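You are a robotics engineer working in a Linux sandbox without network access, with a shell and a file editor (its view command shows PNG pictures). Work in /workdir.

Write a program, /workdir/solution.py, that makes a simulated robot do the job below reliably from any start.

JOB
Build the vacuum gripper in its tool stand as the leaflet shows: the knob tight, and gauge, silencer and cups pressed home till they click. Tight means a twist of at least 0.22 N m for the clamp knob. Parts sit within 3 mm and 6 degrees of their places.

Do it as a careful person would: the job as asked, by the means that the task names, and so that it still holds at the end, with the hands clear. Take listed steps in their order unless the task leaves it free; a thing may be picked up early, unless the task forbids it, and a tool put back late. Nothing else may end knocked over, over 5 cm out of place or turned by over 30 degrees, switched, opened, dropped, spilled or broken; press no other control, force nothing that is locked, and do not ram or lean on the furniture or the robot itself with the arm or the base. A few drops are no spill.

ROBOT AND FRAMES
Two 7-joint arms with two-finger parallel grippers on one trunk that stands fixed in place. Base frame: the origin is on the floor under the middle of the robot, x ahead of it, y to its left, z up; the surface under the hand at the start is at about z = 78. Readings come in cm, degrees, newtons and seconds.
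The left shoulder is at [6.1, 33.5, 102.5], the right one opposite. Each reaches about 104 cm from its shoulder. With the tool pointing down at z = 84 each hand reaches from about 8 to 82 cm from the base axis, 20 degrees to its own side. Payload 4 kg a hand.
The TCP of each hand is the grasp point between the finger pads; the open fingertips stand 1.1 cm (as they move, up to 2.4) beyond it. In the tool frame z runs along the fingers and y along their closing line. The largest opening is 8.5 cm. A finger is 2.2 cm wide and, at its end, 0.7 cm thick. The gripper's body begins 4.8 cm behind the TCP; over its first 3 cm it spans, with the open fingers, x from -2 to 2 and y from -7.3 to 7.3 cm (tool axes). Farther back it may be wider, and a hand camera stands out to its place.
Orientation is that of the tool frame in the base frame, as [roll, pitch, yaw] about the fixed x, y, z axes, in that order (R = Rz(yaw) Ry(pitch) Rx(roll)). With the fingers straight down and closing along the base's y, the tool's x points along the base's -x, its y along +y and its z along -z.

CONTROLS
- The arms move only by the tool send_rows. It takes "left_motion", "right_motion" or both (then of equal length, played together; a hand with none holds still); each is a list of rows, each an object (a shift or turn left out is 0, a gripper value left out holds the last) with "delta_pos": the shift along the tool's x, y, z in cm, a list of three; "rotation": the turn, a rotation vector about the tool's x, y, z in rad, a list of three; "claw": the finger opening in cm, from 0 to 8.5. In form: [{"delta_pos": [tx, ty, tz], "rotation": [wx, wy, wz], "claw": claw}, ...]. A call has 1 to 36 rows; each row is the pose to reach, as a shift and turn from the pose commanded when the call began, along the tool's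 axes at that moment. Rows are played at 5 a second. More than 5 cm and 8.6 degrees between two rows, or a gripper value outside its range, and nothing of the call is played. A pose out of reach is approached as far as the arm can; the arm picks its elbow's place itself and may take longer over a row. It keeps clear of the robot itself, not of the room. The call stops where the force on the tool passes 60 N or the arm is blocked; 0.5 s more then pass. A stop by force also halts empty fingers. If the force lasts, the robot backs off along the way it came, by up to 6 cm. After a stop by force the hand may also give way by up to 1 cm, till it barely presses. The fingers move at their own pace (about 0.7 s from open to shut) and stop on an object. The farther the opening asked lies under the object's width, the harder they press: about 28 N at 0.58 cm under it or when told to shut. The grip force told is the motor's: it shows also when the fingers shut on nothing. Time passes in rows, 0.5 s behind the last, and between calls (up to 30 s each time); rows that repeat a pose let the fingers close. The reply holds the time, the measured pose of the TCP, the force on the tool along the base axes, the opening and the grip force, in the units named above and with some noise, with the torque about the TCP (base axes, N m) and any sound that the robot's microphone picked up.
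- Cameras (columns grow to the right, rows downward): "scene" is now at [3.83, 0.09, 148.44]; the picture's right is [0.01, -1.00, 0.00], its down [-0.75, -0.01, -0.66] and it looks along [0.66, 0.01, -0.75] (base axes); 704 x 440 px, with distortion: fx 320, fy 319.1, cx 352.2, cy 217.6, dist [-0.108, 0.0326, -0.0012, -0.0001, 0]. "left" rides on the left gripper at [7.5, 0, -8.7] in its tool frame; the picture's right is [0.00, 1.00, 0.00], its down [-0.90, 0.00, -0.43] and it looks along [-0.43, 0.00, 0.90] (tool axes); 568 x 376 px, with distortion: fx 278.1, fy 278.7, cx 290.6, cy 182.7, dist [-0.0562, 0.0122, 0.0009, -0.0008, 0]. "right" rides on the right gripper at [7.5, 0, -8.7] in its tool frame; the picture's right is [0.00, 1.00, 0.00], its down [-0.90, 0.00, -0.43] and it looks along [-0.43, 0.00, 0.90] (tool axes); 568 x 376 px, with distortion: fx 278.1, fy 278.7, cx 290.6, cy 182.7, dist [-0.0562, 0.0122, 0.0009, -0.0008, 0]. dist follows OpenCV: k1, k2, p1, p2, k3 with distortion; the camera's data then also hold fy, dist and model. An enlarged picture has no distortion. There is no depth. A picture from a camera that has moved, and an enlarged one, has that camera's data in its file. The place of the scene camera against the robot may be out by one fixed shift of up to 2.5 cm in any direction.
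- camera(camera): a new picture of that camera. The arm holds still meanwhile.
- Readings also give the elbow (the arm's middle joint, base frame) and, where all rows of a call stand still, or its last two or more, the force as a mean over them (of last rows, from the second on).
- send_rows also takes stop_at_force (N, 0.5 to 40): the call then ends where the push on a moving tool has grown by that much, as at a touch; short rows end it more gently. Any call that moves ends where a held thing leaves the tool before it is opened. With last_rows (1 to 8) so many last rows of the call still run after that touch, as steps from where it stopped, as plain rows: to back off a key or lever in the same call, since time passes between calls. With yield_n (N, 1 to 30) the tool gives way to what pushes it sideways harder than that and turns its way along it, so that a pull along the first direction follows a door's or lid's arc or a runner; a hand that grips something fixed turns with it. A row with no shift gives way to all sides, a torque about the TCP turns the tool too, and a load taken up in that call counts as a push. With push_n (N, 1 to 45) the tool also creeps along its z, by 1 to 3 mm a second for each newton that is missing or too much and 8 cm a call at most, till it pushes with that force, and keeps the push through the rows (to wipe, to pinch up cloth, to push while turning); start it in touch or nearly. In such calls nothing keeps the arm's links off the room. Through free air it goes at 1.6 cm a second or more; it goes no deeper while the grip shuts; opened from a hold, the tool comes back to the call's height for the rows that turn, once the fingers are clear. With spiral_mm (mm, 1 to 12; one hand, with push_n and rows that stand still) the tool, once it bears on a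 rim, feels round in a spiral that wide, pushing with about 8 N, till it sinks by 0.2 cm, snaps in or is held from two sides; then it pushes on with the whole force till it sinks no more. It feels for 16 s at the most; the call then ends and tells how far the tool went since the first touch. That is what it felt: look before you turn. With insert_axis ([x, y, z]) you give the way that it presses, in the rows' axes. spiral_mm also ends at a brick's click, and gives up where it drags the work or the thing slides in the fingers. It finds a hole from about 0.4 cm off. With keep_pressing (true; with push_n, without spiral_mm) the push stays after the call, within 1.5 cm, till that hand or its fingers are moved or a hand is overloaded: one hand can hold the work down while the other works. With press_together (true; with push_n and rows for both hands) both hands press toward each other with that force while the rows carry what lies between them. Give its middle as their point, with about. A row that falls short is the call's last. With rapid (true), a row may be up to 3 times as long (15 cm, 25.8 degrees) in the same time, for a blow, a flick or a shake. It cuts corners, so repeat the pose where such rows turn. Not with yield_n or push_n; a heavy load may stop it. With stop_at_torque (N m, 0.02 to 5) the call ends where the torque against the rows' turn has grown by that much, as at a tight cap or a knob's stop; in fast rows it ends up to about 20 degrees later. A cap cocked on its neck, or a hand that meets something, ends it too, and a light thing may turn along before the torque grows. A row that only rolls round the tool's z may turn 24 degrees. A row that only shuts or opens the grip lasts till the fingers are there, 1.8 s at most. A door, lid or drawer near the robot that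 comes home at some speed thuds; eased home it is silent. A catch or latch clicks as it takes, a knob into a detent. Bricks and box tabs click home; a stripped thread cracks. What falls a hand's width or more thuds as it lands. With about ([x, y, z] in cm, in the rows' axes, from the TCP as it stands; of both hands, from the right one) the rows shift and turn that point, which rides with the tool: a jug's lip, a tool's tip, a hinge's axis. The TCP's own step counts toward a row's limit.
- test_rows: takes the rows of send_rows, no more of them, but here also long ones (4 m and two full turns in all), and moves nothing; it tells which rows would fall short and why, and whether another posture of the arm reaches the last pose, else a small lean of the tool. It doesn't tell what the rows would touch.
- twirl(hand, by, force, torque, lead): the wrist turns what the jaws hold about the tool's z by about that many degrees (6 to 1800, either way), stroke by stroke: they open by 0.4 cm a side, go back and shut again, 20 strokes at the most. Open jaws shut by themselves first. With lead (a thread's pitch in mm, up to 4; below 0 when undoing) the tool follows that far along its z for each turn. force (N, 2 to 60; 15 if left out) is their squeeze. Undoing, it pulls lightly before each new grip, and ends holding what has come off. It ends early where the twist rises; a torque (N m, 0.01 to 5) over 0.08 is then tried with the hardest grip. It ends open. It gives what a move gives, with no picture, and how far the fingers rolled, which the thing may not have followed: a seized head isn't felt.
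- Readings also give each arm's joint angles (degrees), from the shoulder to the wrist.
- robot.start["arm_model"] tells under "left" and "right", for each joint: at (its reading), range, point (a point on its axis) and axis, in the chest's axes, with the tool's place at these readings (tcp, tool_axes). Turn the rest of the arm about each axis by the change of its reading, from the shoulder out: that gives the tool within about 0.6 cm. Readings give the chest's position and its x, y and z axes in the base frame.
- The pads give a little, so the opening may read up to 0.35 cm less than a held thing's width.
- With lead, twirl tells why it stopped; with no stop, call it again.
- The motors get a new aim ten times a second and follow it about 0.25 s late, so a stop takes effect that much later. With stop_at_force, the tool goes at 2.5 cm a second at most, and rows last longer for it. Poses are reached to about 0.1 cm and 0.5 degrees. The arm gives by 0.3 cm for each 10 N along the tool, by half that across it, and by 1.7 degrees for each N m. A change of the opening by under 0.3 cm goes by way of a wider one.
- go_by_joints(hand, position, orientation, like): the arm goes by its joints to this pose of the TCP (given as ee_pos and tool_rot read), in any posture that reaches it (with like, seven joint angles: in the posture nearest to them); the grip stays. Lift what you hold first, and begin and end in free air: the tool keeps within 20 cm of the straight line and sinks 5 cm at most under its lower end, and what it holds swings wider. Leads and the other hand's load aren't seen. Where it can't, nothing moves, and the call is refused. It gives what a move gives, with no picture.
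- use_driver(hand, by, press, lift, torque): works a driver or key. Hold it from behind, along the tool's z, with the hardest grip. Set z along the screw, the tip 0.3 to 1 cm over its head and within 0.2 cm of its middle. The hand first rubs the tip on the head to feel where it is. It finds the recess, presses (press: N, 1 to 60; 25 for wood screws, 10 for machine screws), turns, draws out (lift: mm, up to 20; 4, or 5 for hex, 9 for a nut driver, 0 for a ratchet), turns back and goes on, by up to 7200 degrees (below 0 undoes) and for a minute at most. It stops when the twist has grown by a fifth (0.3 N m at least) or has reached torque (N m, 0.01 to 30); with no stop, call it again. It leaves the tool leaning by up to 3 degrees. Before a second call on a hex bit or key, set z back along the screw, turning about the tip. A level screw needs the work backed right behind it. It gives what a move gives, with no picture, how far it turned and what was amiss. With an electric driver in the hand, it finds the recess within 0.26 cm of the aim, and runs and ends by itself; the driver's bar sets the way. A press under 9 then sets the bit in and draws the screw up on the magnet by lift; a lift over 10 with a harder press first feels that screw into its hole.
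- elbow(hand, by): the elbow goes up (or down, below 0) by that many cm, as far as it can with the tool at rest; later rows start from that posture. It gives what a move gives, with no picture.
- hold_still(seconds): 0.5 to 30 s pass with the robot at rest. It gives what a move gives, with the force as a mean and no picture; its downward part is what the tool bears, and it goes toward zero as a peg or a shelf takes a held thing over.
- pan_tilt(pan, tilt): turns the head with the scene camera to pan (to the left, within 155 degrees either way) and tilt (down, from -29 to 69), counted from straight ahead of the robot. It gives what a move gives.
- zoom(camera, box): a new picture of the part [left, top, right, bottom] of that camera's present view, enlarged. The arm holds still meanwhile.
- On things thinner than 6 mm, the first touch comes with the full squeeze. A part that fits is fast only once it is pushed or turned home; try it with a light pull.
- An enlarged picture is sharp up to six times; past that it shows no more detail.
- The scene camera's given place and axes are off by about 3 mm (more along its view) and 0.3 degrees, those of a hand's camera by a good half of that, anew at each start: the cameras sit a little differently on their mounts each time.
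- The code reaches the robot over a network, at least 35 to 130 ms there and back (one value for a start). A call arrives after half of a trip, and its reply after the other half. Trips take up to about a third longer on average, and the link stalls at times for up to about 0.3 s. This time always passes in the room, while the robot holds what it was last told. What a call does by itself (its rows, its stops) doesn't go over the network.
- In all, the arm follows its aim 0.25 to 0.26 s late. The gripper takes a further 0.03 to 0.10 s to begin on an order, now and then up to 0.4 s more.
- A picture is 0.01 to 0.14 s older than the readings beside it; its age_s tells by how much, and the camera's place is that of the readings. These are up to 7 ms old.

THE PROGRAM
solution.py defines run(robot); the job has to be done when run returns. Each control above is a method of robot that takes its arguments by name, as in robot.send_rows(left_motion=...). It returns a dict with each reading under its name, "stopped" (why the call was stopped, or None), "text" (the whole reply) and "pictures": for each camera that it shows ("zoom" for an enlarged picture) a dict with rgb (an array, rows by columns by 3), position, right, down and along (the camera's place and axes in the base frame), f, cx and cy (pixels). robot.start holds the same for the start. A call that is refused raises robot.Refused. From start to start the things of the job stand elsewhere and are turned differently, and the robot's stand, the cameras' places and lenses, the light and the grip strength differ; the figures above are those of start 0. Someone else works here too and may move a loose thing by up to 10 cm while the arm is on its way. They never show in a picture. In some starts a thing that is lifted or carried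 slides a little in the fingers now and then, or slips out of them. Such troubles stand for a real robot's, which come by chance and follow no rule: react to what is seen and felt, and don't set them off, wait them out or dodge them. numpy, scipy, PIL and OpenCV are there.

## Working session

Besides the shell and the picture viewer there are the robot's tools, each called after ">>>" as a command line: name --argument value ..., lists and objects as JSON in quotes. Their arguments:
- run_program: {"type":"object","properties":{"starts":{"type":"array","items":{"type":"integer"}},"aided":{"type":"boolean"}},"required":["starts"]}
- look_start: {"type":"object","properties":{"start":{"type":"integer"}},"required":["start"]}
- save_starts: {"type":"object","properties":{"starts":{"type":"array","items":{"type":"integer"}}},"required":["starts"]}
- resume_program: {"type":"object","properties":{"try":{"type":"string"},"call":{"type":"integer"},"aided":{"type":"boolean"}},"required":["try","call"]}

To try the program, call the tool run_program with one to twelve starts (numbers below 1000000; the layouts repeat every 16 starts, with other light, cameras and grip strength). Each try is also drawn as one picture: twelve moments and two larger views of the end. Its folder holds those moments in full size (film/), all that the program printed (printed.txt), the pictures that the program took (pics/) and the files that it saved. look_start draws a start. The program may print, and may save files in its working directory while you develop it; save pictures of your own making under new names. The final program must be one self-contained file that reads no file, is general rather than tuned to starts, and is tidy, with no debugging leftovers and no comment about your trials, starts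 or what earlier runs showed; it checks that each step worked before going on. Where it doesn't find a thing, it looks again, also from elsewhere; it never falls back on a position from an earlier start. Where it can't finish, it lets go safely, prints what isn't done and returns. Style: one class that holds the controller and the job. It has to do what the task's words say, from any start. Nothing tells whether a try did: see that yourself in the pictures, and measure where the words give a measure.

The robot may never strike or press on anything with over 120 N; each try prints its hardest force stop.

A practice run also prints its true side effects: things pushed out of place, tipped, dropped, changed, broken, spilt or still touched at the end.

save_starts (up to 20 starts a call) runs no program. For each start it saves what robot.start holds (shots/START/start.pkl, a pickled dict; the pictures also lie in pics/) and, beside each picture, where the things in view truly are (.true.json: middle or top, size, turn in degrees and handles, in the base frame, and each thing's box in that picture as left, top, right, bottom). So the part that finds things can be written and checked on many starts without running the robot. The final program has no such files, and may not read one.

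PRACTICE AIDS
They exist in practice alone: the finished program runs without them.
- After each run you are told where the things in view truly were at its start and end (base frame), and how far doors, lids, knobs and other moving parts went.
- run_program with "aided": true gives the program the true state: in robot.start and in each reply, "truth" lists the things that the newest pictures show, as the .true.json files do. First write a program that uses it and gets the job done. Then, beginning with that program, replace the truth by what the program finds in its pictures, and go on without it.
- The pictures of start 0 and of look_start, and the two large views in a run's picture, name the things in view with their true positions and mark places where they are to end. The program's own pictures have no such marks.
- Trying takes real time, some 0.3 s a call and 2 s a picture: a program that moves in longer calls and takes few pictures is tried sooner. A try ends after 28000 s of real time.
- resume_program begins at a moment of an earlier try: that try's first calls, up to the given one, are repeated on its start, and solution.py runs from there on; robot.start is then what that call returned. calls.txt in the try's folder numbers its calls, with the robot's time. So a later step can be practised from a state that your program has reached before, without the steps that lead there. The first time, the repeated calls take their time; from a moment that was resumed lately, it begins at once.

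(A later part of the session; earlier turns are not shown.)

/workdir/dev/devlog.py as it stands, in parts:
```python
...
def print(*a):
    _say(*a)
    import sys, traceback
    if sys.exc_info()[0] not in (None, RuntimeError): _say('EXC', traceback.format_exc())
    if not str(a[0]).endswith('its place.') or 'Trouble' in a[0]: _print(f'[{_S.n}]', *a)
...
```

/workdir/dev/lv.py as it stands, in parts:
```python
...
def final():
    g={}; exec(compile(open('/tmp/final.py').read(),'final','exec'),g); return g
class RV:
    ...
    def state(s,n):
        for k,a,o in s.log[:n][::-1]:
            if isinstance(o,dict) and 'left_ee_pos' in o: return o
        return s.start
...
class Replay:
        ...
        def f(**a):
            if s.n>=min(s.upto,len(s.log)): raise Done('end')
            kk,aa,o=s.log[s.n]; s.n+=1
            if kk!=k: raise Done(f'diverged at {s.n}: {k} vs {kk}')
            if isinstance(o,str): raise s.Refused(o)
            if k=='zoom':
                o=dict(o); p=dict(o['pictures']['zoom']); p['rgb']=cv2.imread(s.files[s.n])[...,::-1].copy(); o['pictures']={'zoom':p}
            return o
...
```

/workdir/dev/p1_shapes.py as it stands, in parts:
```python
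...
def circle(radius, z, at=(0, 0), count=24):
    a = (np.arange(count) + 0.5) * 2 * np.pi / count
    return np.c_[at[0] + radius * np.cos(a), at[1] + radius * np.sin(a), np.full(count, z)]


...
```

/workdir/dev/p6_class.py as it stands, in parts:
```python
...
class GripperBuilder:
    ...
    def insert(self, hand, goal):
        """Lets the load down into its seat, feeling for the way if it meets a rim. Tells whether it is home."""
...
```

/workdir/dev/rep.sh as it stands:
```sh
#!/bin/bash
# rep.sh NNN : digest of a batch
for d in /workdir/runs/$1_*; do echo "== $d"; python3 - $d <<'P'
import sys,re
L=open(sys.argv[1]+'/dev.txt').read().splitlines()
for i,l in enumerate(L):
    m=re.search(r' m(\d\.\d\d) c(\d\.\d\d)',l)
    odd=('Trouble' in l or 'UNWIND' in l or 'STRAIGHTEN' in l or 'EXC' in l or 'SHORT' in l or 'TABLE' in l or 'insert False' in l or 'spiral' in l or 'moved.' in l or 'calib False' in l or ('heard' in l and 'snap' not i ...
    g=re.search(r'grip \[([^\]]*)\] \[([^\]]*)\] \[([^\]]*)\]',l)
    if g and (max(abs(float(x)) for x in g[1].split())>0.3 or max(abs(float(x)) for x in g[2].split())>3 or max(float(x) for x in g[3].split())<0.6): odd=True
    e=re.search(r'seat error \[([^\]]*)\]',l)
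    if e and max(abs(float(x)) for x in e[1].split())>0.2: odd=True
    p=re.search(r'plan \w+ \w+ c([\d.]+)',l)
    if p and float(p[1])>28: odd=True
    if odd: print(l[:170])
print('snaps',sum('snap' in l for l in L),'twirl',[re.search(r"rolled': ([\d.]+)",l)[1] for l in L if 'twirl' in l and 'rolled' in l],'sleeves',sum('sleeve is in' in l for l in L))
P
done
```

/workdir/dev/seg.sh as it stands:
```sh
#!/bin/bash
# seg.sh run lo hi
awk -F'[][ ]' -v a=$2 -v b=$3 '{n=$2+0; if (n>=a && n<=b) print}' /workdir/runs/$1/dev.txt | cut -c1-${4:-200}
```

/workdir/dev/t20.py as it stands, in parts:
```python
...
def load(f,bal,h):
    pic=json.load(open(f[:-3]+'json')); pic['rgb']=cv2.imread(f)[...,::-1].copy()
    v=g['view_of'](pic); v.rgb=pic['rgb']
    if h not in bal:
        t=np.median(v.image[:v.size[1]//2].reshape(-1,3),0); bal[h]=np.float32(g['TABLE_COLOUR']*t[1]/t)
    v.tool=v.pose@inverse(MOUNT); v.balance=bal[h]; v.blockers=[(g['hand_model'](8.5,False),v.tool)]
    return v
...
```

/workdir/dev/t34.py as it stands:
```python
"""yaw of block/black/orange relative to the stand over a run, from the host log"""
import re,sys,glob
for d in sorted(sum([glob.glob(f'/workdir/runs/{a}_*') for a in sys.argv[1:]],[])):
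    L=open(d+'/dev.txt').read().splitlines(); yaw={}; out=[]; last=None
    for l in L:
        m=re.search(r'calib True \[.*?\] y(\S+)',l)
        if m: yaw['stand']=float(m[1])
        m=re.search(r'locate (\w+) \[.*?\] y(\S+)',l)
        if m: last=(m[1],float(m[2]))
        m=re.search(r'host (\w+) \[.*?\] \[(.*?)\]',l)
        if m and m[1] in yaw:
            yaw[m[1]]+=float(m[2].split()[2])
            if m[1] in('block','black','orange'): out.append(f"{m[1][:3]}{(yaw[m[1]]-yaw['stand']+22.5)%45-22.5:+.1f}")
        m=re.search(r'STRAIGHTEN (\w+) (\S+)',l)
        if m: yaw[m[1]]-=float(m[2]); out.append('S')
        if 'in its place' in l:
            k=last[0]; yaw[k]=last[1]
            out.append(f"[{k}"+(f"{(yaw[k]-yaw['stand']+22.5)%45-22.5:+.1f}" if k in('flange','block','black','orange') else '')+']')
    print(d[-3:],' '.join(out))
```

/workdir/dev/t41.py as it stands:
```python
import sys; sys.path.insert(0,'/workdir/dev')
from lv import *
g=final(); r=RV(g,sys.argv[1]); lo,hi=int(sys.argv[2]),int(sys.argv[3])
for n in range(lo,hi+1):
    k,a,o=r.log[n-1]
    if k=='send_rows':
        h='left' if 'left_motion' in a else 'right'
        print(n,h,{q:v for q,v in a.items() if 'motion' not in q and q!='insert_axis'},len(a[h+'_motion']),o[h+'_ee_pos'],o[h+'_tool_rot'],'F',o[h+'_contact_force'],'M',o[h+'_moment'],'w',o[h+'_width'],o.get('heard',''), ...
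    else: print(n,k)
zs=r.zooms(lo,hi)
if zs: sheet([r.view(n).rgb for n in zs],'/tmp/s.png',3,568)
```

```bash
cd /workdir; dev/rep.sh 028; dev/seg.sh 028_start184 125 290 330; cd dev; python3 t34.py 028 | sed 's/\[flange.*\[silencer\]//'
```

```text
== /workdir/runs/028_start172
[244 608s]   grip [ 0.23 -0.01 -0.35] [-0.   0.  -0.4] [0.58 0.83 0.87] w 1.79 25.8
snaps 6 twirl ['770.0', '720.0', '688.0'] sleeves 4
== /workdir/runs/028_start184
[144 281s] send_rows {'push_n': 9, 'spiral_mm': 3} ->  {'the left tool went since the first touch': [-0.03, 0.06, 0.0]}
[149 306s] Trouble: the ejector block is not seen in its place.
[171 353s] plan block left c85.8 hold(0, 0, 1.5) take [59.   1.5 83. ] y25 lean[5. 2.] -> TABLE [37.  -0.  80.8] y160 lean[0. 0.] (23.9s)
[176 389s] plan block left c77.3 hold(0, 0, 1.5) take [58.9  1.6 83. ] y28 lean[ 2. -4.] -> TABLE [33.1  0.1 80.8] y-120 lean[-4.  2.] (24.1s)
[188 440s] plan block left c35.1 hold(0, 0, 1.5) take [33.   0.  80.9] y-120 lean[-0.  0.] -> TABLE [33.   0.  80.8] y100 lean[0. 0.] (12.1s)
[193 456s] plan block left c35.1 hold(0, 0, 1.5) take [33.1  0.  80.9] y-120 lean[-0. -0.] -> TABLE [37.  -0.  80.8] y-160 lean[0. 0.] (9.5s)
[204 484s] plan block left c50.1 hold(0, 0, 1.5) take [37.1 -0.1 80.9] y-160 lean[0. 0.] -> TABLE [37.  -0.  80.8] y160 lean[0. 0.] (13.3s)
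[209 501s] plan block left c50.1 hold(0, 0, 1.5) take [37.1 -0.1 80.9] y-160 lean[0. 0.] -> TABLE [37.  -0.  80.8] y-120 lean[0. 0.] (12.8s)
[220 533s] plan block left c57.9 hold(-3, 0, 1.5) take [38.4  2.6 80.9] y-120 lean[-0.  0.] -> seat [56.2  0.3 83. ] y25 lean[0. 0.] (11.7s)
[225 548s] plan block left c57.9 hold(-3, 0, 1.5) take [38.5  2.6 80.9] y-120 lean[0. 0.] -> seat [56.2  0.3 83. ] y25 lean[0. 0.] (11.6s)
[241 589s] plan black left c22.6 hold(-1.3, 0, 0.9) take [68.3 27.9 80.8] y91 lean[0. 0.] -> TABLE [31.8 -0.4 80.6] y-160 lean[0. 0.] (21.0s)
[246 616s] plan black left c23.5 hold(-1.3, 0, 0.9) take [68.3 27.7 81. ] y90 lean[-0.  0.] -> TABLE [32.  -0.8 80.6] y-140 lean[0. 0.] (20.7s)
[251 646s] Trouble: the black cross arm slipped out of the fingers.
[296 730s] send_rows {'push_n': 9, 'spiral_mm': 3} -> stopped in row 4 (left hand): it sank and bears again, or is held from two sides; the comm {'the left tool went sinc
[301 748s] plan knob left c33.6 hold(0, 0, 1.2) take [74.2  3.9 80.9] y135 lean[-7. -7.] -> TABLE [33.2  0.2 80.9] y55 lean[-8.  6.] (2.2s)
[306 756s] plan knob left c27.3 hold(0, 0, 1.2) take [74.3  3.8 81. ] y135 lean[-7. -7.] -> TABLE [41.8 -0.2 80.9] y-125 lean[ 8. -6.] (0.8s)
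[401 1125s]   STRAIGHTEN black -1.1 F [0.5 0.  2.1] [-1.1 -0.3  2.3] went [ 0.08 -0.04 -0.05]
[442 1222s]   STRAIGHTEN orange -0.9 F [-0.4 -1.5  6.2] [-1.3  0.1  4.1] went [0.01 0.08 0.05]
[541 1396s]   grip [-0.01  0.08 -0.09] [-6.9 -0.  -0.2] [0.71 0.61 0.66 0.69 0.51 0.66 0.75 0.6  0.58] w 3.15 44.1
snaps 6 twirl ['800.0', '730.0', '656.0'] sleeves 4
== /workdir/runs/028_start190
[119 237s]   grip [-0.05  0.01  0.99] [ 0.   0.4 -2.4] [0.47 0.96 0.95] w 0.82 23.7
[153 290s] plan black left c28.1 hold(4.3, 0, 0.9) take [71.4 24.3 81.1] y-90 lean[-30. -11.] -> seat [59.1 16.  85.8] y-89 lean[-30.  -1.] (12.7s)
[301 752s]   STRAIGHTEN black 1.2 F [ 0.2 -0.4  1.2] [-0.8  0.7  1.4] went [0.17 0.   0.  ]
[427 972s]   STRAIGHTEN black 1.2 F [ 0.7 -0.2  0.8] [-2.3 -0.5  2.4] went [0.15 0.07 0.01]
snaps 6 twirl ['800.0', '790.0', '604.0'] sleeves 4
== /workdir/runs/028_start192
[49 87s] calib False [67.03 -2.19 77.96] y-86.3 t0.0 [(array([ 7.5,  0. , -8.7]), array([-0., -0.,  0.])), (array([ 7.69,  0.  , -8.94]), array([ 0.08, -0.24,  0.02]))] f
[231 434s] plan knob right c34.5 hold(0, 0, 1.2) take [78.5 -9.2 80.9] y165 lean[ -4. -15.] -> TABLE [41.6  0.3 80.8] y145 lean[ -9. -12.] (2.0s)
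[238 450s] plan knob right c32.2 hold(0, 0, 1.2) take [78.6 -9.1 81. ] y165 lean[ -4. -14.] -> TABLE [42.3 -0.4 80.8] y-55 lean[12.  9.] (1.9s)
[309 746s]   grip [-0.01 -0.    0.1 ] [0. 0. 0.] [0.37 0.53 0.45 0.46 0.53 0.46 0.53] w 1.79 32.9
[372 911s]   STRAIGHTEN orange -1.2 F [-0.4 -0.6  1.6] [-1.7  0.1  0.9] went [ 0.14 -0.1   0.02]
[393 960s]   STRAIGHTEN orange -0.9 F [1.  0.8 7.7] [ 0.9 -0.4  5.1] went [-0.05  0.01  0.02]
[475 1124s]   STRAIGHTEN orange -1.2 F [-0.1 -0.9  1.2] [ 1.2 -0.7  3.6] went [-0.08  0.03  0.02]
snaps 6 twirl ['800.0', '750.0', '636.0'] sleeves 4
[129 254s]   locate block [55.11 29.88 78.45] y-109.5 t0.2 moved [0.16 0.18 0.02] m0.99 c0.62
[129 254s] plan block left c0.5 hold(0, 0, 1.5) take [55.1 29.9 81.3] y-109 lean[-0.  0.] -> seat [59.   1.6 83. ] y25 lean[0. 0.] (0.5s)
[130 254s] elbow {'hand': 'left', 'by': 25} ->  {}
[139 275s]   grip [-0.05 -0.03 -0.  ] [-0.  -0.2 -0.1] [0.97] w 3.4 43.8
[139 275s]   host flange [0. 0. 0.] [0. 0. 0.] 0.0
[142 278s] send_rows {'push_n': 9} ->  {}
[144 281s] send_rows {'push_n': 9, 'spiral_mm': 3} ->  {'the left tool went since the first touch': [-0.03, 0.06, 0.0]}
[144 301s]   insert True err [0.03 0.04 0.1 ] F [-2.4  3.2  5.2] calls 5
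[149 306s]   locate block [58.98  1.62 80.22] y28.0 t0.0 moved [-0.01  0.05  0.05] m0.95 c0.71
[149 306s]   host flange [-0.03  0.06  0.  ] [ 0.  0. -0.] 0.97
[149 306s]   seat error [ 0.05 -0.01  0.05] y2.7 t0.0
[149 306s] Trouble: the ejector block is not seen in its place.
[157 314s] elbow {'hand': 'left', 'by': 25} ->  {}
[171 353s] recovered block [59.  2.] t0 1.00; sleeve [ 48. -10.] t0 1.72; sleeve [ 50. -42.] t0 1.71; sleeve [ 61. -34.] t0 1.69; knob [74.  4.] t0 1.68; sleeve [ 62. -29.] t0 1.66; silencer [ 57. -29.] t0 1.63; cup [ 64. -12.] t0 1.61; gauge [ 67. -23.] t0 1.61; cup [ 66. -35.] t0 1.61; cup [ 78. -20.] t0 1.53; cup [ 71. -29.] 
[171 353s] plan block left c85.8 hold(0, 0, 1.5) take [59.   1.5 83. ] y25 lean[5. 2.] -> TABLE [37.  -0.  80.8] y160 lean[0. 0.] (23.9s)
[176 389s]   locate block [58.99  1.62 80.22] y28.0 t0.0 moved [0.06 0.02 0.05] m0.98 c0.72
[176 389s]   host flange [0.02 0.01 0.  ] [ 0.  0. -0.] 0.88
[176 389s]   seat error [ 0.04 -0.02  0.05] y2.7 t0.0
[176 389s] plan block left c77.3 hold(0, 0, 1.5) take [58.9  1.6 83. ] y28 lean[ 2. -4.] -> TABLE [33.1  0.1 80.8] y-120 lean[-4.  2.] (24.1s)
[185 434s]   grip [ 0.   -0.02 -0.01] [-0.  -0.2 -0.1] [0.98] w 3.4 44.0
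[188 440s] plan block left c35.1 hold(0, 0, 1.5) take [33.   0.  80.9] y-120 lean[-0.  0.] -> TABLE [33.   0.  80.8] y100 lean[0. 0.] (12.1s)
[193 456s]   locate block [33.05  0.04 78.1 ] y-119.8 t0.0 moved [0.05 0.03 0.02] m0.97 c0.56
[193 456s] plan block left c35.1 hold(0, 0, 1.5) take [33.1  0.  80.9] y-120 lean[-0. -0.] -> TABLE [37.  -0.  80.8] y-160 lean[0. 0.] (9.5s)
[201 478s]   grip [ 0.06 -0.02  0.06] [ 0.  -0.  -0.1] [0.91] w 3.38 44.2
[204 484s] plan block left c50.1 hold(0, 0, 1.5) take [37.1 -0.1 80.9] y-160 lean[0. 0.] -> TABLE [37.  -0.  80.8] y160 lean[0. 0.] (13.3s)
[209 501s]   locate block [37.1  -0.06 78.05] y-159.7 t0.0 moved [ 0.03 -0.01 -0.05] m0.98 c0.58
[209 501s] plan block left c50.1 hold(0, 0, 1.5) take [37.1 -0.1 80.9] y-160 lean[0. 0.] -> TABLE [37.  -0.  80.8] y-120 lean[0. 0.] (12.8s)
[217 526s]   grip [-0.02 -0.02  0.  ] [-0.  -0.3 -0.2] [0.93] w 3.41 43.2
[220 533s] plan block left c57.9 hold(-3, 0, 1.5) take [38.4  2.6 80.9] y-120 lean[-0.  0.] -> seat [56.2  0.3 83. ] y25 lean[0. 0.] (11.7s)
[225 548s]   locate block [36.99  0.03 78.08] y-120.1 t0.1 moved [ 0.07 -0.01  0.  ] m0.98 c0.50
[225 548s] plan block left c57.9 hold(-3, 0, 1.5) take [38.5  2.6 80.9] y-120 lean[0. 0.] -> seat [56.2  0.3 83. ] y25 lean[0. 0.] (11.6s)
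[234 578s]   grip [ 0.01 -0.02  0.07] [-0.  -0.7 -0.1] [0.97] w 3.39 43.2
[234 578s]   host flange [-0.  0.  0.] [ 0.  0. -0.] 0.0
[236 584s]   insert True err [-0.02 -0.09  0.13] F [-0.5 -0.3 -2.1] calls 2
[241 589s]   locate block [58.92  1.51 80.25] y25.2 t0.0 moved [-0.02 -0.11  0.08] m0.96 c0.55
[241 589s]   host flange [ 0.01 -0.02  0.  ] [ 0.  0. -0.] 0.9
[241 589s]   seat error [-0.08 -0.07  0.08] y-0.1 t0.0
[241 589s] The ejector block is in its place.
[241 589s] plan black left c22.6 hold(-1.3, 0, 0.9) take [68.3 27.9 80.8] y91 lean[0. 0.] -> TABLE [31.8 -0.4 80.6] y-160 lean[0. 0.] (21.0s)
[246 616s]   locate black [68.33 26.43 78.42] y-89.7 t0.0 moved [ 0.03 -0.15  0.19] m0.91 c0.92
[246 616s] plan black left c23.5 hold(-1.3, 0, 0.9) take [68.3 27.7 81. ] y90 lean[-0.  0.] -> TABLE [32.  -0.8 80.6] y-140 lean[0. 0.] (20.7s)
[251 644s] send_rows {'stop_at_force': 12} -> stopped in row 5 (left hand): the held thing left the tool; the commanded pose is now the  {}
[251 646s] Trouble: the black cross arm slipped out of the fingers.
[258 655s] recovered sleeve [ 48. -10.] t0 1.72; sleeve [ 50. -42.] t0 1.71; sleeve [ 61. -34.] t0 1.69; knob [74.  4.] t0 1.68; sleeve [ 62. -29.] t0 1.66; silencer [ 57. -29.] t0 1.63; cup [ 64. -12.] t0 1.61; gauge [ 67. -23.] t0 1.61; cup [ 66. -35.] t0 1.61; cup [ 78. -20.] t0 1.53; cup [ 71. -29.] t0 1.48; orange [62. 26.]
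[258 655s] plan black left c5.8 hold(4.3, 0, 0.9) take [68.3 22.2 81. ] y91 lean[-0. -0.] -> seat [60.4  5.6 85.2] y-110 lean[0. 0.] (0.7s)
[263 671s]   locate black [68.3  26.45 78.39] y-89.3 t0.2 moved [ 0.03 -0.02  0.03] m0.92 c0.89
[263 671s] plan black left c5.3 hold(4.3, 0, 0.9) take [68.4 22.2 81. ] y91 lean[0. 0.] -> seat [60.4  5.6 85.2] y-110 lean[0. 0.] (0.9s)
[271 688s]   grip [-0.   -0.02 -0.01] [ 0.   0.4 -0.2] [0.83 0.85 0.85] w 2.21 43.9
[271 688s]   host block [0.09 0.02 0.  ] [0. 0. 0.] 0.87
[273 693s]   insert True err [0.04 0.04 0.12] F [-0.4  1.6  0.3] calls 2
[278 698s]   locate black [59.04  1.62 82.62] y70.0 t0.2 moved [0.04 0.04 0.06] m0.83 c0.76
[278 698s]   host block [-0.  0.  0.] [0. 0. 0.] 0.95
[278 698s]   seat error [ 0.06 -0.03  0.06] y-0.2 t0.2
[278 698s] The black cross arm is in its place.
[278 698s] plan orange left c19.0 hold(2.8, 0, 0.9) take [61.9 24.  81.4] y-89 lean[-11.  10.] -> seat [56.7  2.5 85.6] y160 lean[3. 9.] (2.6s)
[283 705s]   locate orange [61.59 26.5  78.36] y-89.8 t0.2 moved [ 0.07  0.06 -0.04] m0.83 c0.83
[283 705s] plan orange left c18.3 hold(4.3, 0, 0.9) take [61.9 21.9 81.5] y-91 lean[10. 10.] -> seat [54.7  3.2 85.7] y160 lean[-3. -9.] (2.6s)
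172  ora+0.7 ora+0.9 [sleeve] bla+0.7 bla+0.1 [sleeve] ora+0.3 ora-0.2 [sleeve] bla-0.2 bla+0.2 [sleeve] ora-0.3 ora-0.2 [cup] bla+0.3 bla-0.5 [cup] bla-0.6 bla-0.6 [cup] ora-0.6 ora-0.6 [cup]
184  bla-1.1 S bla+0.3 [sleeve] ora-0.5 ora-1.0 [sleeve] ora-1.0 S ora+0.1 [sleeve] bla+0.8 bla-0.1 [sleeve] ora-0.3 ora-0.1 [cup] bla-0.5 bla-0.3 [cup] ora-0.2 ora-0.1 [cup] bla-0.0 bla+0.2 bla+0.1 [cup]
190  ora+0.7 ora+0.9 [sleeve] bla+1.3 S bla+0.3 [sleeve] bla+0.3 bla+0.6 [sleeve] ora+0.1 ora+0.5 [sleeve] ora+0.2 ora+0.1 [cup] bla+0.6 bla+1.4 [cup] ora+0.3 ora+0.2 [cup] bla+1.3 S bla-0.2 [cup]
192  bla+0.8 bla+0.5 [sleeve] bla+0.3 bla-0.3 [sleeve] ora-1.2 S ora-0.9 [sleeve] ora-0.9 S ora-0.4 [sleeve] ora-0.4 ora-0.8 [cup] bla-0.3 bla-0.6 [cup] bla-0.6 bla-1.5 [cup] ora-1.2 S ora-1.0 [cup]
```

```bash
cd /workdir/dev; python3 t41.py 028_start184 138 149 | cut -c1-220; grep -n -A8 "plan gauge" ../runs/028_start172/dev.txt | cut -c1-170; cat t38.py
```

```text
138 left {} 11 [59.07, 1.44, 89.79] [-179.9, 0.0, -154.4] F [-0.1, 0.1, -2.1] M [0.01, 0.05, 0.0] w 3.4  
139 zoom
140 left {'stop_at_force': 8} 3 [58.94, 1.55, 88.62] [-180.0, 0.0, -154.9] F [-0.7, 0.0, -2.3] M [0.0, -0.01, 0.03] w 3.4  
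141 left {'stop_at_force': 8} 23 [59.05, 1.57, 88.35] [-179.9, 0.0, -154.9] F [0.4, 0.6, -2.5] M [0.04, 0.03, -0.02] w 3.4  stopped in row 5 (left hand): the force on the tool changed 
142 left {'push_n': 9} 4 [59.06, 1.54, 88.33] [-179.9, -0.3, -154.9] F [-2.3, 1.6, 7.1] M [0.06, 0.12, -0.01] w 3.4  
143 left {'stop_at_force': 8} 21 [59.06, 1.52, 88.34] [-179.7, -0.1, -154.8] F [0.0, 0.1, -2.2] M [0.04, -0.01, 0.01] w 3.4  stopped in row 4 (left hand): the force on the tool changed 
144 left {'push_n': 9, 'spiral_mm': 3} 4 [58.95, 1.62, 82.94] [-179.7, -0.2, -152.1] F [-2.4, 3.2, 5.2] M [0.06, -0.04, -0.21] w 3.4  
145 left {} 1 [58.94, 1.63, 82.97] [-179.6, -0.1, -152.1] F [0.1, 0.1, 0.5] M [0.0, 0.0, 0.02] w 4.3  
146 left {} 6 [59.07, 1.52, 89.49] [-179.7, -0.5, -152.6] F [-1.6, -0.3, -1.0] M [0.03, 0.02, -0.03] w 4.3  
147 zoom
148 left {} 3 [61.29, -2.9, 90.48] [-179.8, -0.6, -152.6] F [-0.2, 0.8, -0.4] M [-0.01, 0.02, -0.01] w 4.3  
149 zoom
62:[208 548s] plan gauge right c10.9 hold(0, 0, 3.3) take [ 72.9 -23.8  83.2] y180 lean[ -0. -10.] -> seat [67.7  4.3 86.5] y-93 lean[10. -0.] (0.6s)
63-[215 560s]   locate gauge [ 73.21 -23.71  78.33] y-20.0 t0.0 moved [-0.02  0.05 -0.  ] m0.98 c0.98
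64:[215 560s] plan gauge right c7.3 hold(0, 0, 3.3) take [ 72.9 -23.6  83.2] y160 lean[-3. -9.] -> seat [67.7  4.3 86.5] y-93 lean[10. -0.] (0.6s)
65-[216 560s] elbow {'hand': 'right', 'by': 25} ->  {}
66-[224 578s]   grip [ 0.01 -0.    0.01] [ 0.  -0.   0.1] [0.89] w 3.16 25.8
67-[224 578s]   host block [0.1  0.03 0.  ] [ 0.   0.  -0.5] 0.97
68-[226 579s] heard snap
69-[226 582s]   insert True err [0.03 0.06 0.11] F [1.1 0.6 1.1] calls 2
70-[231 586s]   locate gauge [67.69  4.75 81.68] y91.9 t0.0 moved [0.01 0.02 0.11] m0.97 c0.71
71-[231 586s]   host block [-0.01 -0.    0.  ] [0.  0.  0.1] 0.97
72-[231 586s]   seat error [0.02 0.01 0.11] y4.9 t0.0
"""replay a run up to a call and pickle the builder's map"""
import os; os.environ['OMP_NUM_THREADS']='1'
from lv import *
g={}; src=open('/workdir/runs/'+sys.argv[1]+'/solution.py').read().split('# ================= DEV ONLY')[0]; exec(src,g)
R=Replay(sys.argv[1],int(sys.argv[2])); b=g['GripperBuilder'](R)
def attempt(step,*a):
    try: step(*a)
    except RuntimeError as e: print(R.n,'Trouble',e); return False
    return True
b.attempt=attempt
try: b.build()
except Done as e: print(R.n,e)
pickle.dump(dict(clutter=b.clutter,floor=b.floor,things=[(t.part.kind,t.pose,t.score) for t in b.things],seated=[bool(t.seat) for t in b.things],failed=b.failed_poses,state=b.state,parked=[h.parked for h in b.hands]),open(f'/tmp/state.pkl','wb'))
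```

```bash
cd /workdir/dev; ls ../runs/028_start184 | head; time python3 t38.py 028_start184 171; cat > t47.py <<'E'
import pickle,numpy as np,sys
sys.path.insert(0,'/workdir/dev')
from lv import *
np.set_printoptions(suppress=True,precision=1,linewidth=200)
g=final(); S=pickle.load(open('/tmp/state.pkl','rb')); st=[p for k,p,s in S['things'] if k=='stand'][0]
P=g['carry'](g['inverse'](st),S['clutter'][:,:3]); near=(np.abs(P[:,0])<14)&(np.abs(P[:,1])<14); P=P[near]; print(len(P))
im=np.full((700,1400,3),255,np.uint8)
for p in P:
    c=tuple(int(x) for x in cv2.applyColorMap(np.uint8([[min(255,p[2]*25)]]),cv2.COLORMAP_JET)[0,0])
    cv2.circle(im,(int(350+25*p[0]),int(350-25*p[1])),2,c,-1); cv2.circle(im,(int(1050+25*p[0]),int(600-25*p[2])),2,c,-1)
cv2.rectangle(im,(350-212,350-137),(350+212,350+137),(0,0,0),1); cv2.rectangle(im,(1050-212,560),(1050+212,600),(0,0,0),1)
cv2.imwrite('/tmp/s.png',im)
E
python3 t47.py; cat p1_shapes.py | sed -n 1,75p
```

```text
calls.txt
dev.txt
film
film.png
log.pkl
pics
printed.txt
solution.py
The tool flange is in its place.
149 Trouble the ejector block is not seen in its place
171 end
327
# -------------------------------------------------------------------------------------- shapes


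def circle(radius, z, at=(0, 0), count=24):
    a = (np.arange(count) + 0.5) * 2 * np.pi / count
    return np.c_[at[0] + radius * np.cos(a), at[1] + radius * np.sin(a), np.full(count, z)]


def ring(radius, z, at=(0, 0), faces=((0, 0), (0, 0))):
    """A round edge. Each row holds a point, its tangent, the length that it stands for and, for an edge
    that shows only as an outline, the normals of its two faces (given here as outward and upward part)."""
    count = int(np.clip(radius * 40, 16, 72))
    points = circle(radius, z, at, count)
    outward = unit(points - [at[0], at[1], z])
    normals = [out * outward + up * UP for out, up in faces]
    return Bag(edges=np.c_[points, np.cross(UP, outward), np.full(count, 2 * np.pi * radius / count), *normals])


def line(a, b):
    a, b = np.array(a, float), np.array(b, float)
    length = np.linalg.norm(b - a)
    count = int(np.clip(length * 5, 3, 36))
    points = a + np.outer((np.arange(count) + 0.5) / count, b - a)
    return np.c_[points, np.tile((b - a) / length, (count, 1)), np.full(count, length / count), np.zeros((count, 6))]


def frame(xs, ys, z):
    """The four edges of a level rectangle."""
    c = [(xs[0], ys[0], z), (xs[1], ys[0], z), (xs[1], ys[1], z), (xs[0], ys[1], z)]
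    return Bag(edges=np.vstack([line(c[i - 1], c[i]) for i in range(4)]))


def corners(xs, ys, zs):
    return np.array([(x, y, z) for x in xs for y in ys for z in zs], float)


def brick(colour, xs, ys, zs):
    uprights = [line((x, y, zs[0]), (x, y, zs[1])) for x in xs for y in ys]
    edges = np.vstack([frame(xs, ys, z).edges for z in zs] + uprights)
    return Bag(colour=colour, corners=corners(xs, ys, zs), edges=edges)


def turned(colour, profile, at=(0, 0), rims=()):
    """A convex body of revolution from (radius, z) pairs; rims lists the pairs that are sharp edges."""
    flanks = [(*at, *a, *b) for a, b in zip(profile, profile[1:])]
    faces = [(0, -1)] + [(z1 - z0, r0 - r1) for _, _, r0, z0, r1, z1 in flanks] + [(0, 1)]
    rings = [ring(r, z, at) if i in rims else ring(r, z, at, faces[i:i + 2]) for i, (r, z) in enumerate(profile)]
    return Bag(colour=colour, corners=np.vstack([circle(r, z, at) for r, z in profile]), flanks=flanks,
               edges=np.vstack([r.edges for r in rings]))


def nut(colour, radius, zs):
    """A six-sided body. Its edges are faint, so they count for less than their length."""
    rims = [circle(radius, z, count=6) for z in zs]
    edges = [line(rim[i - 1], rim[i]) for rim in rims for i in range(6)] + [line(a, b) for a, b in zip(*rims)]
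    return Bag(colour=colour, corners=np.vstack(rims), edges=np.vstack(edges) * np.r_[np.ones(6), 0.35, np.ones(6)])


def plain(colour, points):
    """A convex body that hides and blocks, but whose edges are not looked for."""
    return Bag(colour=colour, corners=np.asarray(points, float))


def mark(colour, points):
    """Paint that tells which way round a part is."""
    return Bag(colour=colour, spots=points)


def planes_of(points):
    equations = ConvexHull(points).equations
    return equations[np.unique(equations.round(4), axis=0, return_index=True)[1]]


def skin_of(points, spacing):
    """Evenly strewn points on the hull of a convex body."""
real	1m52.810s
user	1m55.663s
sys	0m3.771s
```

View /tmp/s.png

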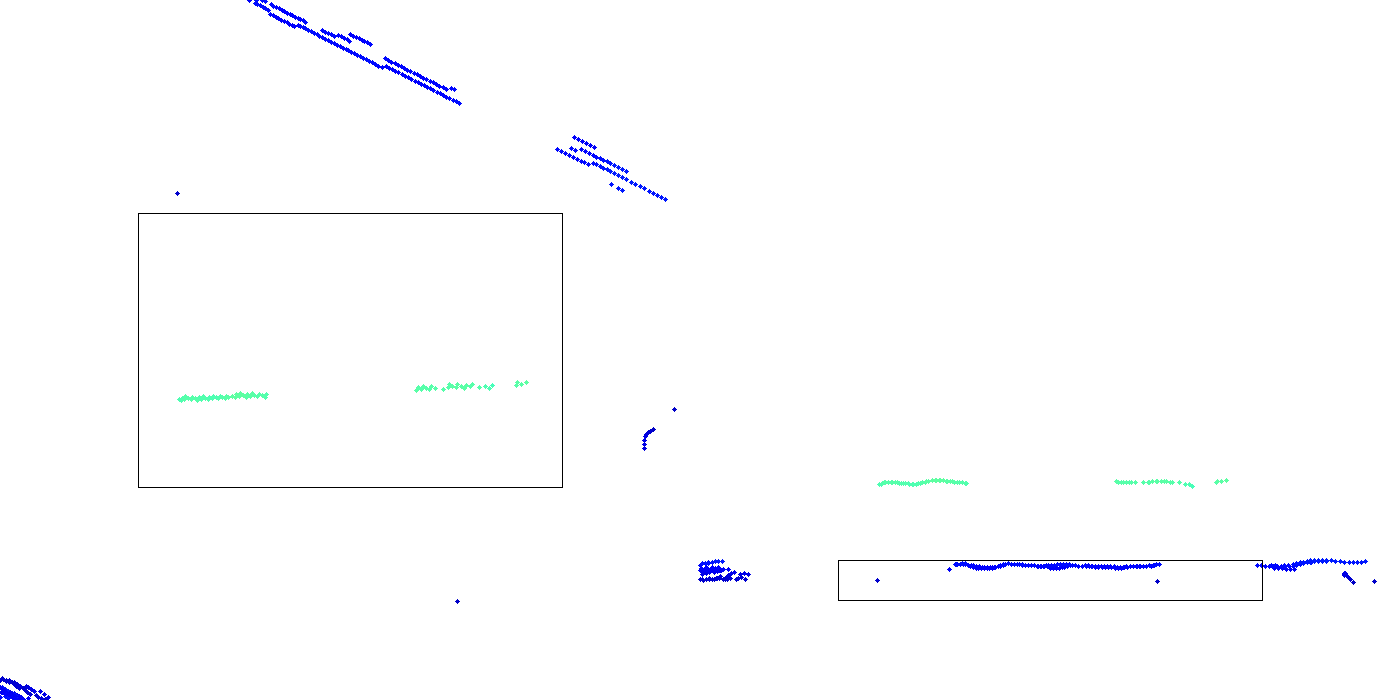

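```bash
cd /workdir/dev; python3 - <<'E'
import pickle,numpy as np,sys
sys.path.insert(0,'/workdir/dev')
from lv import *
np.set_printoptions(suppress=True,precision=1,linewidth=200)
g=final(); S=pickle.load(open('/tmp/state.pkl','rb'))
for (k,p,s),se in zip(S['things'],S['seated']): print(k,p[:3,3],round(g['heading'](p)),round(g['tilt_of'](p)),round(s,2),se)
print([f[:3,3] for f in S['failed']])
E
sed -n 75,132p p1_shapes.py; sed -n 1,213p p4b_find.py
```

```text
stand [59.   1.6 78. ] 25 0 inf True
flange [58.9  1.6 78.8] 25 0 inf True
sleeve [ 48.2 -10.1  78. ] 0 0 1.72 False
sleeve [ 50.4 -42.1  78.5] 0 0 1.71 False
sleeve [ 60.8 -34.4  78.4] 0 0 1.69 False
knob [74.4  3.7 78. ] 0 0 1.68 False
sleeve [ 62.1 -29.3  78.4] 0 0 1.66 False
silencer [ 56.9 -29.2  78.4] 0 0 1.63 False
cup [ 64.3 -12.4  78. ] 0 0 1.61 False
gauge [ 67.  -22.6  78.4] 0 0 1.61 False
cup [ 65.9 -34.9  78.4] 0 0 1.61 False
cup [ 78.4 -20.1  78. ] 0 0 1.53 False
cup [ 71.  -29.3  78.4] 0 0 1.48 False
orange [61.5 26.4 78.4] -90 1 1.36 False
black [68.3 26.6 78.2] -89 0 1.3 False
block [57.7  2.2 82. ] 28 1 0.7 False
[]
    """Evenly strewn points on the hull of a convex body."""
    triangles = points[ConvexHull(points).simplices]
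    sides = triangles[:, 1:] - triangles[:, :1]
    areas = np.cumsum(np.linalg.norm(np.cross(sides[:, 0], sides[:, 1]), axis=1) / 2)
    count = max(int(areas[-1] / spacing ** 2), 8)
    which = np.searchsorted(areas, (np.arange(count) + 0.5) * areas[-1] / count)
    uv = np.outer(np.arange(1, count + 1), [0.7548777, 0.5698403]) % 1
    uv = np.where(uv.sum(1, keepdims=True) > 1, 1 - uv, uv)
    return triangles[which, 0] + np.einsum('nk,nkd->nd', uv, sides[which])


def shape(*pieces):
    """Joins bodies, edges and marks into one model."""
    bodies = [p for p in pieces if hasattr(p, 'corners')]
    hulls = [planes_of(b.corners) for b in bodies]
    coats = [(b.colour, skin_of(b.corners, 0.4)) for b in bodies]
    every = np.vstack([b.corners for b in bodies])
    middle = (every.min(0) + every.max(0)) / 2
    return Bag(planes=np.vstack(hulls), first=np.cumsum([0] + [len(h) for h in hulls[:-1]]),
               edges=np.vstack([getattr(p, 'edges', np.zeros((0, 13))) for p in pieces]),
               flanks=np.array([f for p in pieces for f in getattr(p, 'flanks', [])]).reshape(-1, 6),
               coats=[(colour, points) for colour, points in coats if colour],
               marks=[(p.colour, p.spots) for p in pieces if hasattr(p, 'spots')],
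               skin=np.vstack([points for _, points in coats] + [every[ConvexHull(every).vertices]]),
               corners=every, middle=middle, radius=np.linalg.norm(every - middle, axis=1).max())


def distance(model, points):
    """About how far the points (in the model's frame) are from it; below 0 inside."""
    heights = points @ model.planes[:, :3].T + model.planes[:, 3]
    return np.maximum.reduceat(heights, model.first, axis=1).min(1)


def hidden(model, eye, points, margin=-0.015):
    """Which points the model, grown by the margin, hides from the eye (all in the model's frame)."""
    normals = model.planes[:, :3].astype(np.float32)
    room = (margin - model.planes[:, 3] - normals @ eye).astype(np.float32)
    rate = (points - eye).astype(np.float32) @ normals.T
    share = room / np.where(np.abs(rate) < 1e-7, 1e-7, rate)
    enter = np.maximum.reduceat(np.where(rate < 0, share, 0), model.first, axis=1)
    leave = np.minimum.reduceat(np.where(rate >= 0, share, 1), model.first, axis=1)
    return (np.maximum(enter, 0) < np.minimum(leave, 1)).any(1)


def edges_from(model, eye):
    """The model's edges and outlines that can be seen from the eye."""
    rays = model.edges[:, :3] - eye
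    found = [model.edges[(rays * model.edges[:, 7:10]).sum(1) * (rays * model.edges[:, 10:]).sum(1) <= 0]]
    for x, y, r0, z0, r1, z1 in model.flanks:
        out, up = z1 - z0, r0 - r1
        cosine = (out * r0 - up * (eye[2] - z0)) / (out * np.hypot(eye[0] - x, eye[1] - y) + 1e-9)
        if abs(cosine) < 1:
            for a in np.arctan2(eye[1] - y, eye[0] - x) + np.arccos(cosine) * np.array([-1, 1]):
                found.append(line(*[(x + r * np.cos(a), y + r * np.sin(a), z) for r, z in ((r0, z0), (r1, z1))]))
    edges = np.vstack(found)
    return edges[~hidden(model, eye, edges[:, :3])]


# Ranges of hue, saturation and brightness, for a picture in which the table looks like TABLE_COLOUR.
TABLE_COLOUR = np.array([1.17, 1.0, 0.8])
TINTS = {'dark': ((-60, 0, 0), (300, 0.24, 135)), 'blue': ((190, 0.3, 40), (235, 1, 400)),
         'orange': ((11, 0.45, 90), (28, 1, 400)), 'red': ((-15, 0.3, 60), (12, 1, 400)),
         'green': ((118, 0.25, 40), (170, 1, 400)), 'brass': ((27, 0.43, 50), (58, 1, 400)),
         'white': ((-60, 0, 120), (300, 0.2, 400)), 'steel': ((-60, 0, 90), (300, 0.2, 400))}
DULL = ('dark', 'white', 'steel')
GRID, LEVELS = 1 / 7, np.arange(0.5, 4.6, 0.5)
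SHIFTS = corners(np.arange(-7, 8) / 4, np.arange(-7, 8) / 4, (0,))


def tint(view, colour):
    """1 where the view has this colour, else 0."""
    if colour not in view.tints:
        hsv = cv2.cvtColor(view.image * view.balance, cv2.COLOR_RGB2HSV)
        hsv[..., 0] = (hsv[..., 0] + 60) % 360 - 60
        view.tints[colour] = (cv2.inRange(hsv, *np.array(TINTS[colour], float)) > 0).astype(np.float32)
    return view.tints[colour]


def colour_share(model, place, views, coats, blockers=(), behind=0, shifts=(0, 0, 0)):
    """The share of the visible spots of these coats of the model that have their colour in the views, also
    for several shifts of it at once. Blockers count up to so far behind the spots."""
    hits = [np.zeros((len(np.atleast_2d(shifts)), 1))]
    for view in views:
        for colour, spots in coats:
            points = carry(place, spots[~hidden(model, carry(inverse(place), view.pose[:3, 3]), spots)])
            points = points[in_sight(view, points + behind * unit(points - view.pose[:3, 3]), blockers)]
            if len(points):
                hits.append(sample(tint(view, colour), project(view, points + np.reshape(shifts, (-1, 1, 3)))))
    return np.hstack(hits).mean(1).squeeze()[()]


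def edges_near(view, pixels):
    """For each of eight directions, how clear an edge that runs so is to be seen within so many pixels."""
    if pixels not in view.tints:
        (dx, dy), layers = view.slopes, []
        disc = cv2.getStructuringElement(cv2.MORPH_ELLIPSE, [2 * pixels + 1] * 2)
        for a in np.arange(8, dtype=np.float32) * np.float32(np.pi / 8):
            along, across = [np.linalg.norm(dx * np.cos(b) + dy * np.sin(b), axis=2) for b in (a, a + np.pi / 2)]
            clear = ramp(across - 1.5 * along - view.grain)
            layers.append(cv2.dilate(clear / (clear + 4), disc))
        view.tints[pixels] = np.array(layers)
    return view.tints[pixels]


def promising(model, places, shifts, views, blockers=()):
    """These poses, each moved by the best of the shifts, in the order of how well the views' edges and
    colours bear them out."""
    found = []
    for place in places:
        seen, total = np.zeros(len(shifts)), 1.0
        for view in views:
            edges = visible_edges(model, place, view, blockers)
            points = carry(place, edges[:, :3])
            along = project(view, carry(place, edges[:, :3] + 0.01 * edges[:, 3:6])) - project(view, points)
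            layer = np.rint(np.arctan2(along[:, 1], along[:, 0]) * 8 / np.pi).astype(int) % 8
            x, y = np.rint(project(view, points + shifts[:, None])).astype(int).clip(0, view.size - 1).T
            blur = round(0.12 * view.f / np.linalg.norm(places[0][:3, 3] - view.pose[:3, 3]))
            seen, total = seen + edges[:, 6] @ edges_near(view, blur)[layer[:, None], y, x], total + edges[:, 6].sum()
        merit = seen / total + 0.6 * colour_share(model, place, views, model.coats, blockers, 0, shifts)
        found.append((merit.max(), shifted(place, shifts[merit.argmax()])))
    return [place for _, place in sorted(found, key=lambda f: -f[0])]


def turned_about(model, place, yaws, tips=(0,)):
    """The pose turned about the model's middle, by these angles about the upright and up or down."""
    middle, level = pose(carry(place, model.skin.mean(0))), unit(np.cross(UP, place[:3, 2]))
    return [middle @ spin(yaw) @ pose(turn=tip * level) @ inverse(middle) @ place for yaw in yaws for tip in tips]


def spill(part, place, views):
    """The share of a bright part's colour, in and around its outline, that lies outside of the outline."""
    if part.colour in DULL:
        return 0.0
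    steps, outside, total = np.linspace(-1, 1, 31) * (part.model.radius + 1.2), 0.0, 1.0
    for view in views:
        points = carry(place, part.model.middle) + corners(steps, steps, (0,)) @ view.pose[:3, :3].T
        eye, local = carry(inverse(place), view.pose[:3, 3]), carry(inverse(place), points)
        coloured = sample(tint(view, part.colour), project(view, points)[None])[0]
        outside += coloured[~hidden(part.model, eye, 2 * local - eye, 0.2)].sum()
        total += coloured.sum()
    return outside / total


def from_above(chart, view, image, z):
    """The view's image of the plane at height z, drawn on the chart's grid."""
    pixels = np.array([[0, 0], [1, 0], [1, 0.5], [0, 0.5]]) * view.size
    cells = (on_level(view, pixels, z)[:, :2] - chart.origin) / GRID
    return cv2.warpPerspective(image, cv2.getPerspectiveTransform(*np.float32([pixels, cells])), chart.size)


def in_core(station, points):
    """Which points lie where the scan sees best."""
    return np.linalg.norm(points[..., :2] - station.at, axis=-1) < 14


def chart_of(station, floor, rise=0):
    """A map of the table, or of a plane so far above it, around the raised points of a scan. For each of
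    several heights it holds how the edges run that the views show there, as cosine and sine of the doubled angle."""
    near = (np.abs(station.points[:, :2] - station.at).max(1) < 22) & (station.points[:, 2] < floor + 7)
    points, views = np.vstack([station.points[near, :2], station.at]), station.views
    origin = points.min(0) - 16
    size = tuple(((points.max(0) + 16 - origin) / GRID).astype(int))
    chart = Bag(origin=origin, size=size, views=views, floor=floor + rise, trays=[] if rise else station.trays,
                lines=[])
    empty = np.ones(size[::-1], np.uint8)
    empty[tuple(((points - origin) / GRID).astype(int).T[::-1])] = 0
    chart.away = cv2.distanceTransform(empty, cv2.DIST_L2, 3) * GRID
    for z in chart.floor + LEVELS:
        total, count = 0, 0.3
        for view in views:
            image, free = from_above(chart, view, view.image, z), from_above(chart, view, view.free, z) > 0.99
            dx, dy = cv2.Scharr(image, -1, 1, 0) / 32, cv2.Scharr(image, -1, 0, 1) / 32
            xx, yy, xy = [cv2.transform(p, np.ones((1, 3))) for p in (dx * dx, dy * dy, dx * dy)]
            total += np.dstack([xx - yy, 2 * xy]) * (free / (xx + yy + (4 + view.grain) ** 2))[..., None]
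            count += free.astype(np.float32)[..., None]
        chart.lines.append(cv2.GaussianBlur(total / count, (0, 0), 0.7))
    chart.lines = np.array(chart.lines).reshape(-1, 2)
    return chart


def resting(model, turn):
    """The model's pose when, turned like this, it lies on the plane z = 0 with its middle over the origin."""
    place = pose(turn=turn)
    return shifted(place, -np.r_[carry(place, model.middle)[:2], carry(place, model.corners)[:, 2].min()])


def spread(items, count, weights=None):
    """So many of the items, evenly picked."""
    sums = np.cumsum(np.ones(len(items)) if weights is None else weights)
    return items[np.searchsorted(sums, (np.arange(count) + 0.5) * sums[-1] / count)]


def proposals(chart, part, rest, yaws):
    """Where on the chart the part might lie in this resting pose, as (merit, pose), the best first."""
    model, (width, height) = part.model, chart.size
    eye = carry(inverse(rest), 100 * UP)
    edges = edges_from(model, eye)
    along = edges[:, 3:6] @ rest[:3, :3].T
    along = spread(np.c_[carry(rest, edges[:, :3]), along], 90, edges[:, 6] * np.hypot(*along[:, :2].T))
    level = np.abs(along[:, 2:3] + 0.2 - LEVELS).argmin(1) * width * height
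    spots = np.vstack([points for colour, points in model.coats if colour == part.colour])
    spots = spread(carry(rest, spots[~hidden(model, eye, spots)]), 20)
    z = chart.floor + 0.2 + spots[:, 2].mean()
    colour = sum(from_above(chart, v, tint(v, part.colour) * v.free, z) for v in chart.views)
    colour /= sum(from_above(chart, v, v.free, z) for v in chart.views) + 0.1
    gate = (cv2.GaussianBlur(colour, (0, 0), 0.8 / GRID) > 0.15) & (chart.away < 0.3 * model.radius + 1.2)
    if len(yaws) > 1:
        gate[1::2] = gate[:, 1::2] = False
    cells, merits, turns = np.flatnonzero(gate), np.zeros(width * height), np.zeros(width * height)
    for yaw in yaws:
        turn = spin(yaw)
        steps = [np.rint(carry(turn, p)[:, :2] / GRID).astype(int) @ [1, width] for p in (along[:, :3], spots)]
        share = colour.ravel()[cells[:, None] + steps[1]].mean(1)
        kept, share = cells[share > 0.25], share[share > 0.25]
        doubled = 2 * (np.arctan2(along[:, 4], along[:, 3]) + np.radians(yaw))
        wanted = -np.c_[np.cos(doubled), np.sin(doubled)].astype(np.float32) / len(doubled)
        merit = np.tensordot(chart.lines[kept[:, None] + steps[0] + level], wanted) * np.minimum(0.4 + share, 1)
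        better = merit > merits[kept]
        merits[kept[better]], turns[kept[better]] = merit[better], yaw
    best_nearby = cv2.dilate(merits.reshape(height, -1), np.ones((13, 13))).ravel()
    peaks = np.flatnonzero((merits > 0.2) & (merits == best_nearby))
    places = np.c_[chart.origin + GRID * np.c_[peaks % width, peaks // width], np.full(len(peaks), chart.floor)]
    for tray in chart.trays:
        places[off_rim(tray, places) < 0, 2] += TRAY_FLOOR
    return [(merits[peaks[i]], pose(places[i], (0, 0, turns[peaks[i]])) @ rest) for i in np.argsort(-merits[peaks])]


def thing_of(part, place, score):
    """A part on the map. fast: it was felt to go home; moves: how often it was set down again."""
    return Bag(part=part, model=part.model, pose=place, score=score, seat=None, fast=False, moves=0)


def rests_near(model, turns, hint):
    """The poses in which the part can rest, in these ways, where the rough pose has it."""
    foot = (*carry(hint, model.middle)[:2], carry(hint, model.corners)[:, 2].min())
    yaws = heading(hint) + np.r_[-3:4:3, 177:184:3] if model.radius > 5 else range(0, 360, 15)
    return [pose(foot, (0, 0, yaw)) @ resting(model, turn)
            for turn in turns for yaw in (yaws if max(turn) % 180 or model.radius > 5 else [0])]


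def sightings(chart, part, least, also_lying=False):
    """Where the chart's views show this kind of part with at least this score. The chart tells little about
    how a part lies on its side, so that is sought in the views themselves."""
    def sighting(place, score):
        score -= ramp(0.5 - colour_share(model, place, views, model.coats))
        return thing_of(part, place, score - min(ramp(spill(part, place, views) - 0.1), 0.4) * (score > least))

    def lying_sighting(start):
        place, match = fit(model, start, views, (0.3, 0.3, 0.1, 4, 4, 10), reach=0.2, axes=np.eye(4))
        bright = [coat for coat in model.coats if coat[0] not in DULL]
        return sighting(place, 1.6 * match + (0.5 * colour_share(model, place, views, bright) - 0.15 if bright else 0))

    model, views, found, hints = part.model, chart.views, [], []
    lying = [turn for turn in part.rests if max(turn) % 180]
    for turn in part.rests if also_lying else [turn for turn in part.rests if turn not in lying]:
        yaws = range(0, 360, 4) if model.radius > 5 else range(0, 360, 12) if turn in lying else [0]
        for merit, place in proposals(chart, part, resting(model, turn), yaws)[:len(part.seats) + 2]:
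            hints.append((merit, place))
            if turn not in lying:
                place, match = fit(model, place, views, (0.5, 0.5, 0.2, 1, 1, 3), axes=np.eye(4))
                found.append(sighting(place, merit + match))
    tried = [carry(thing.pose, model.middle) for thing in found if thing.score > 1.35]
    for _, hint in sorted(hints, key=lambda hint: -hint[0]) if also_lying and lying else ():
        middle = carry(hint, model.middle)
        if len(tried) < 8 and all(np.linalg.norm((at - middle)[:2]) > 1.5 for at in tried):
            tried.append(middle)
            starts = promising(model, rests_near(model, lying, hint), SHIFTS, views)[:3]
            found.append(max(map(lying_sighting, starts), key=lambda thing: thing.score))
    return [thing for thing in found if thing.score > least]
```

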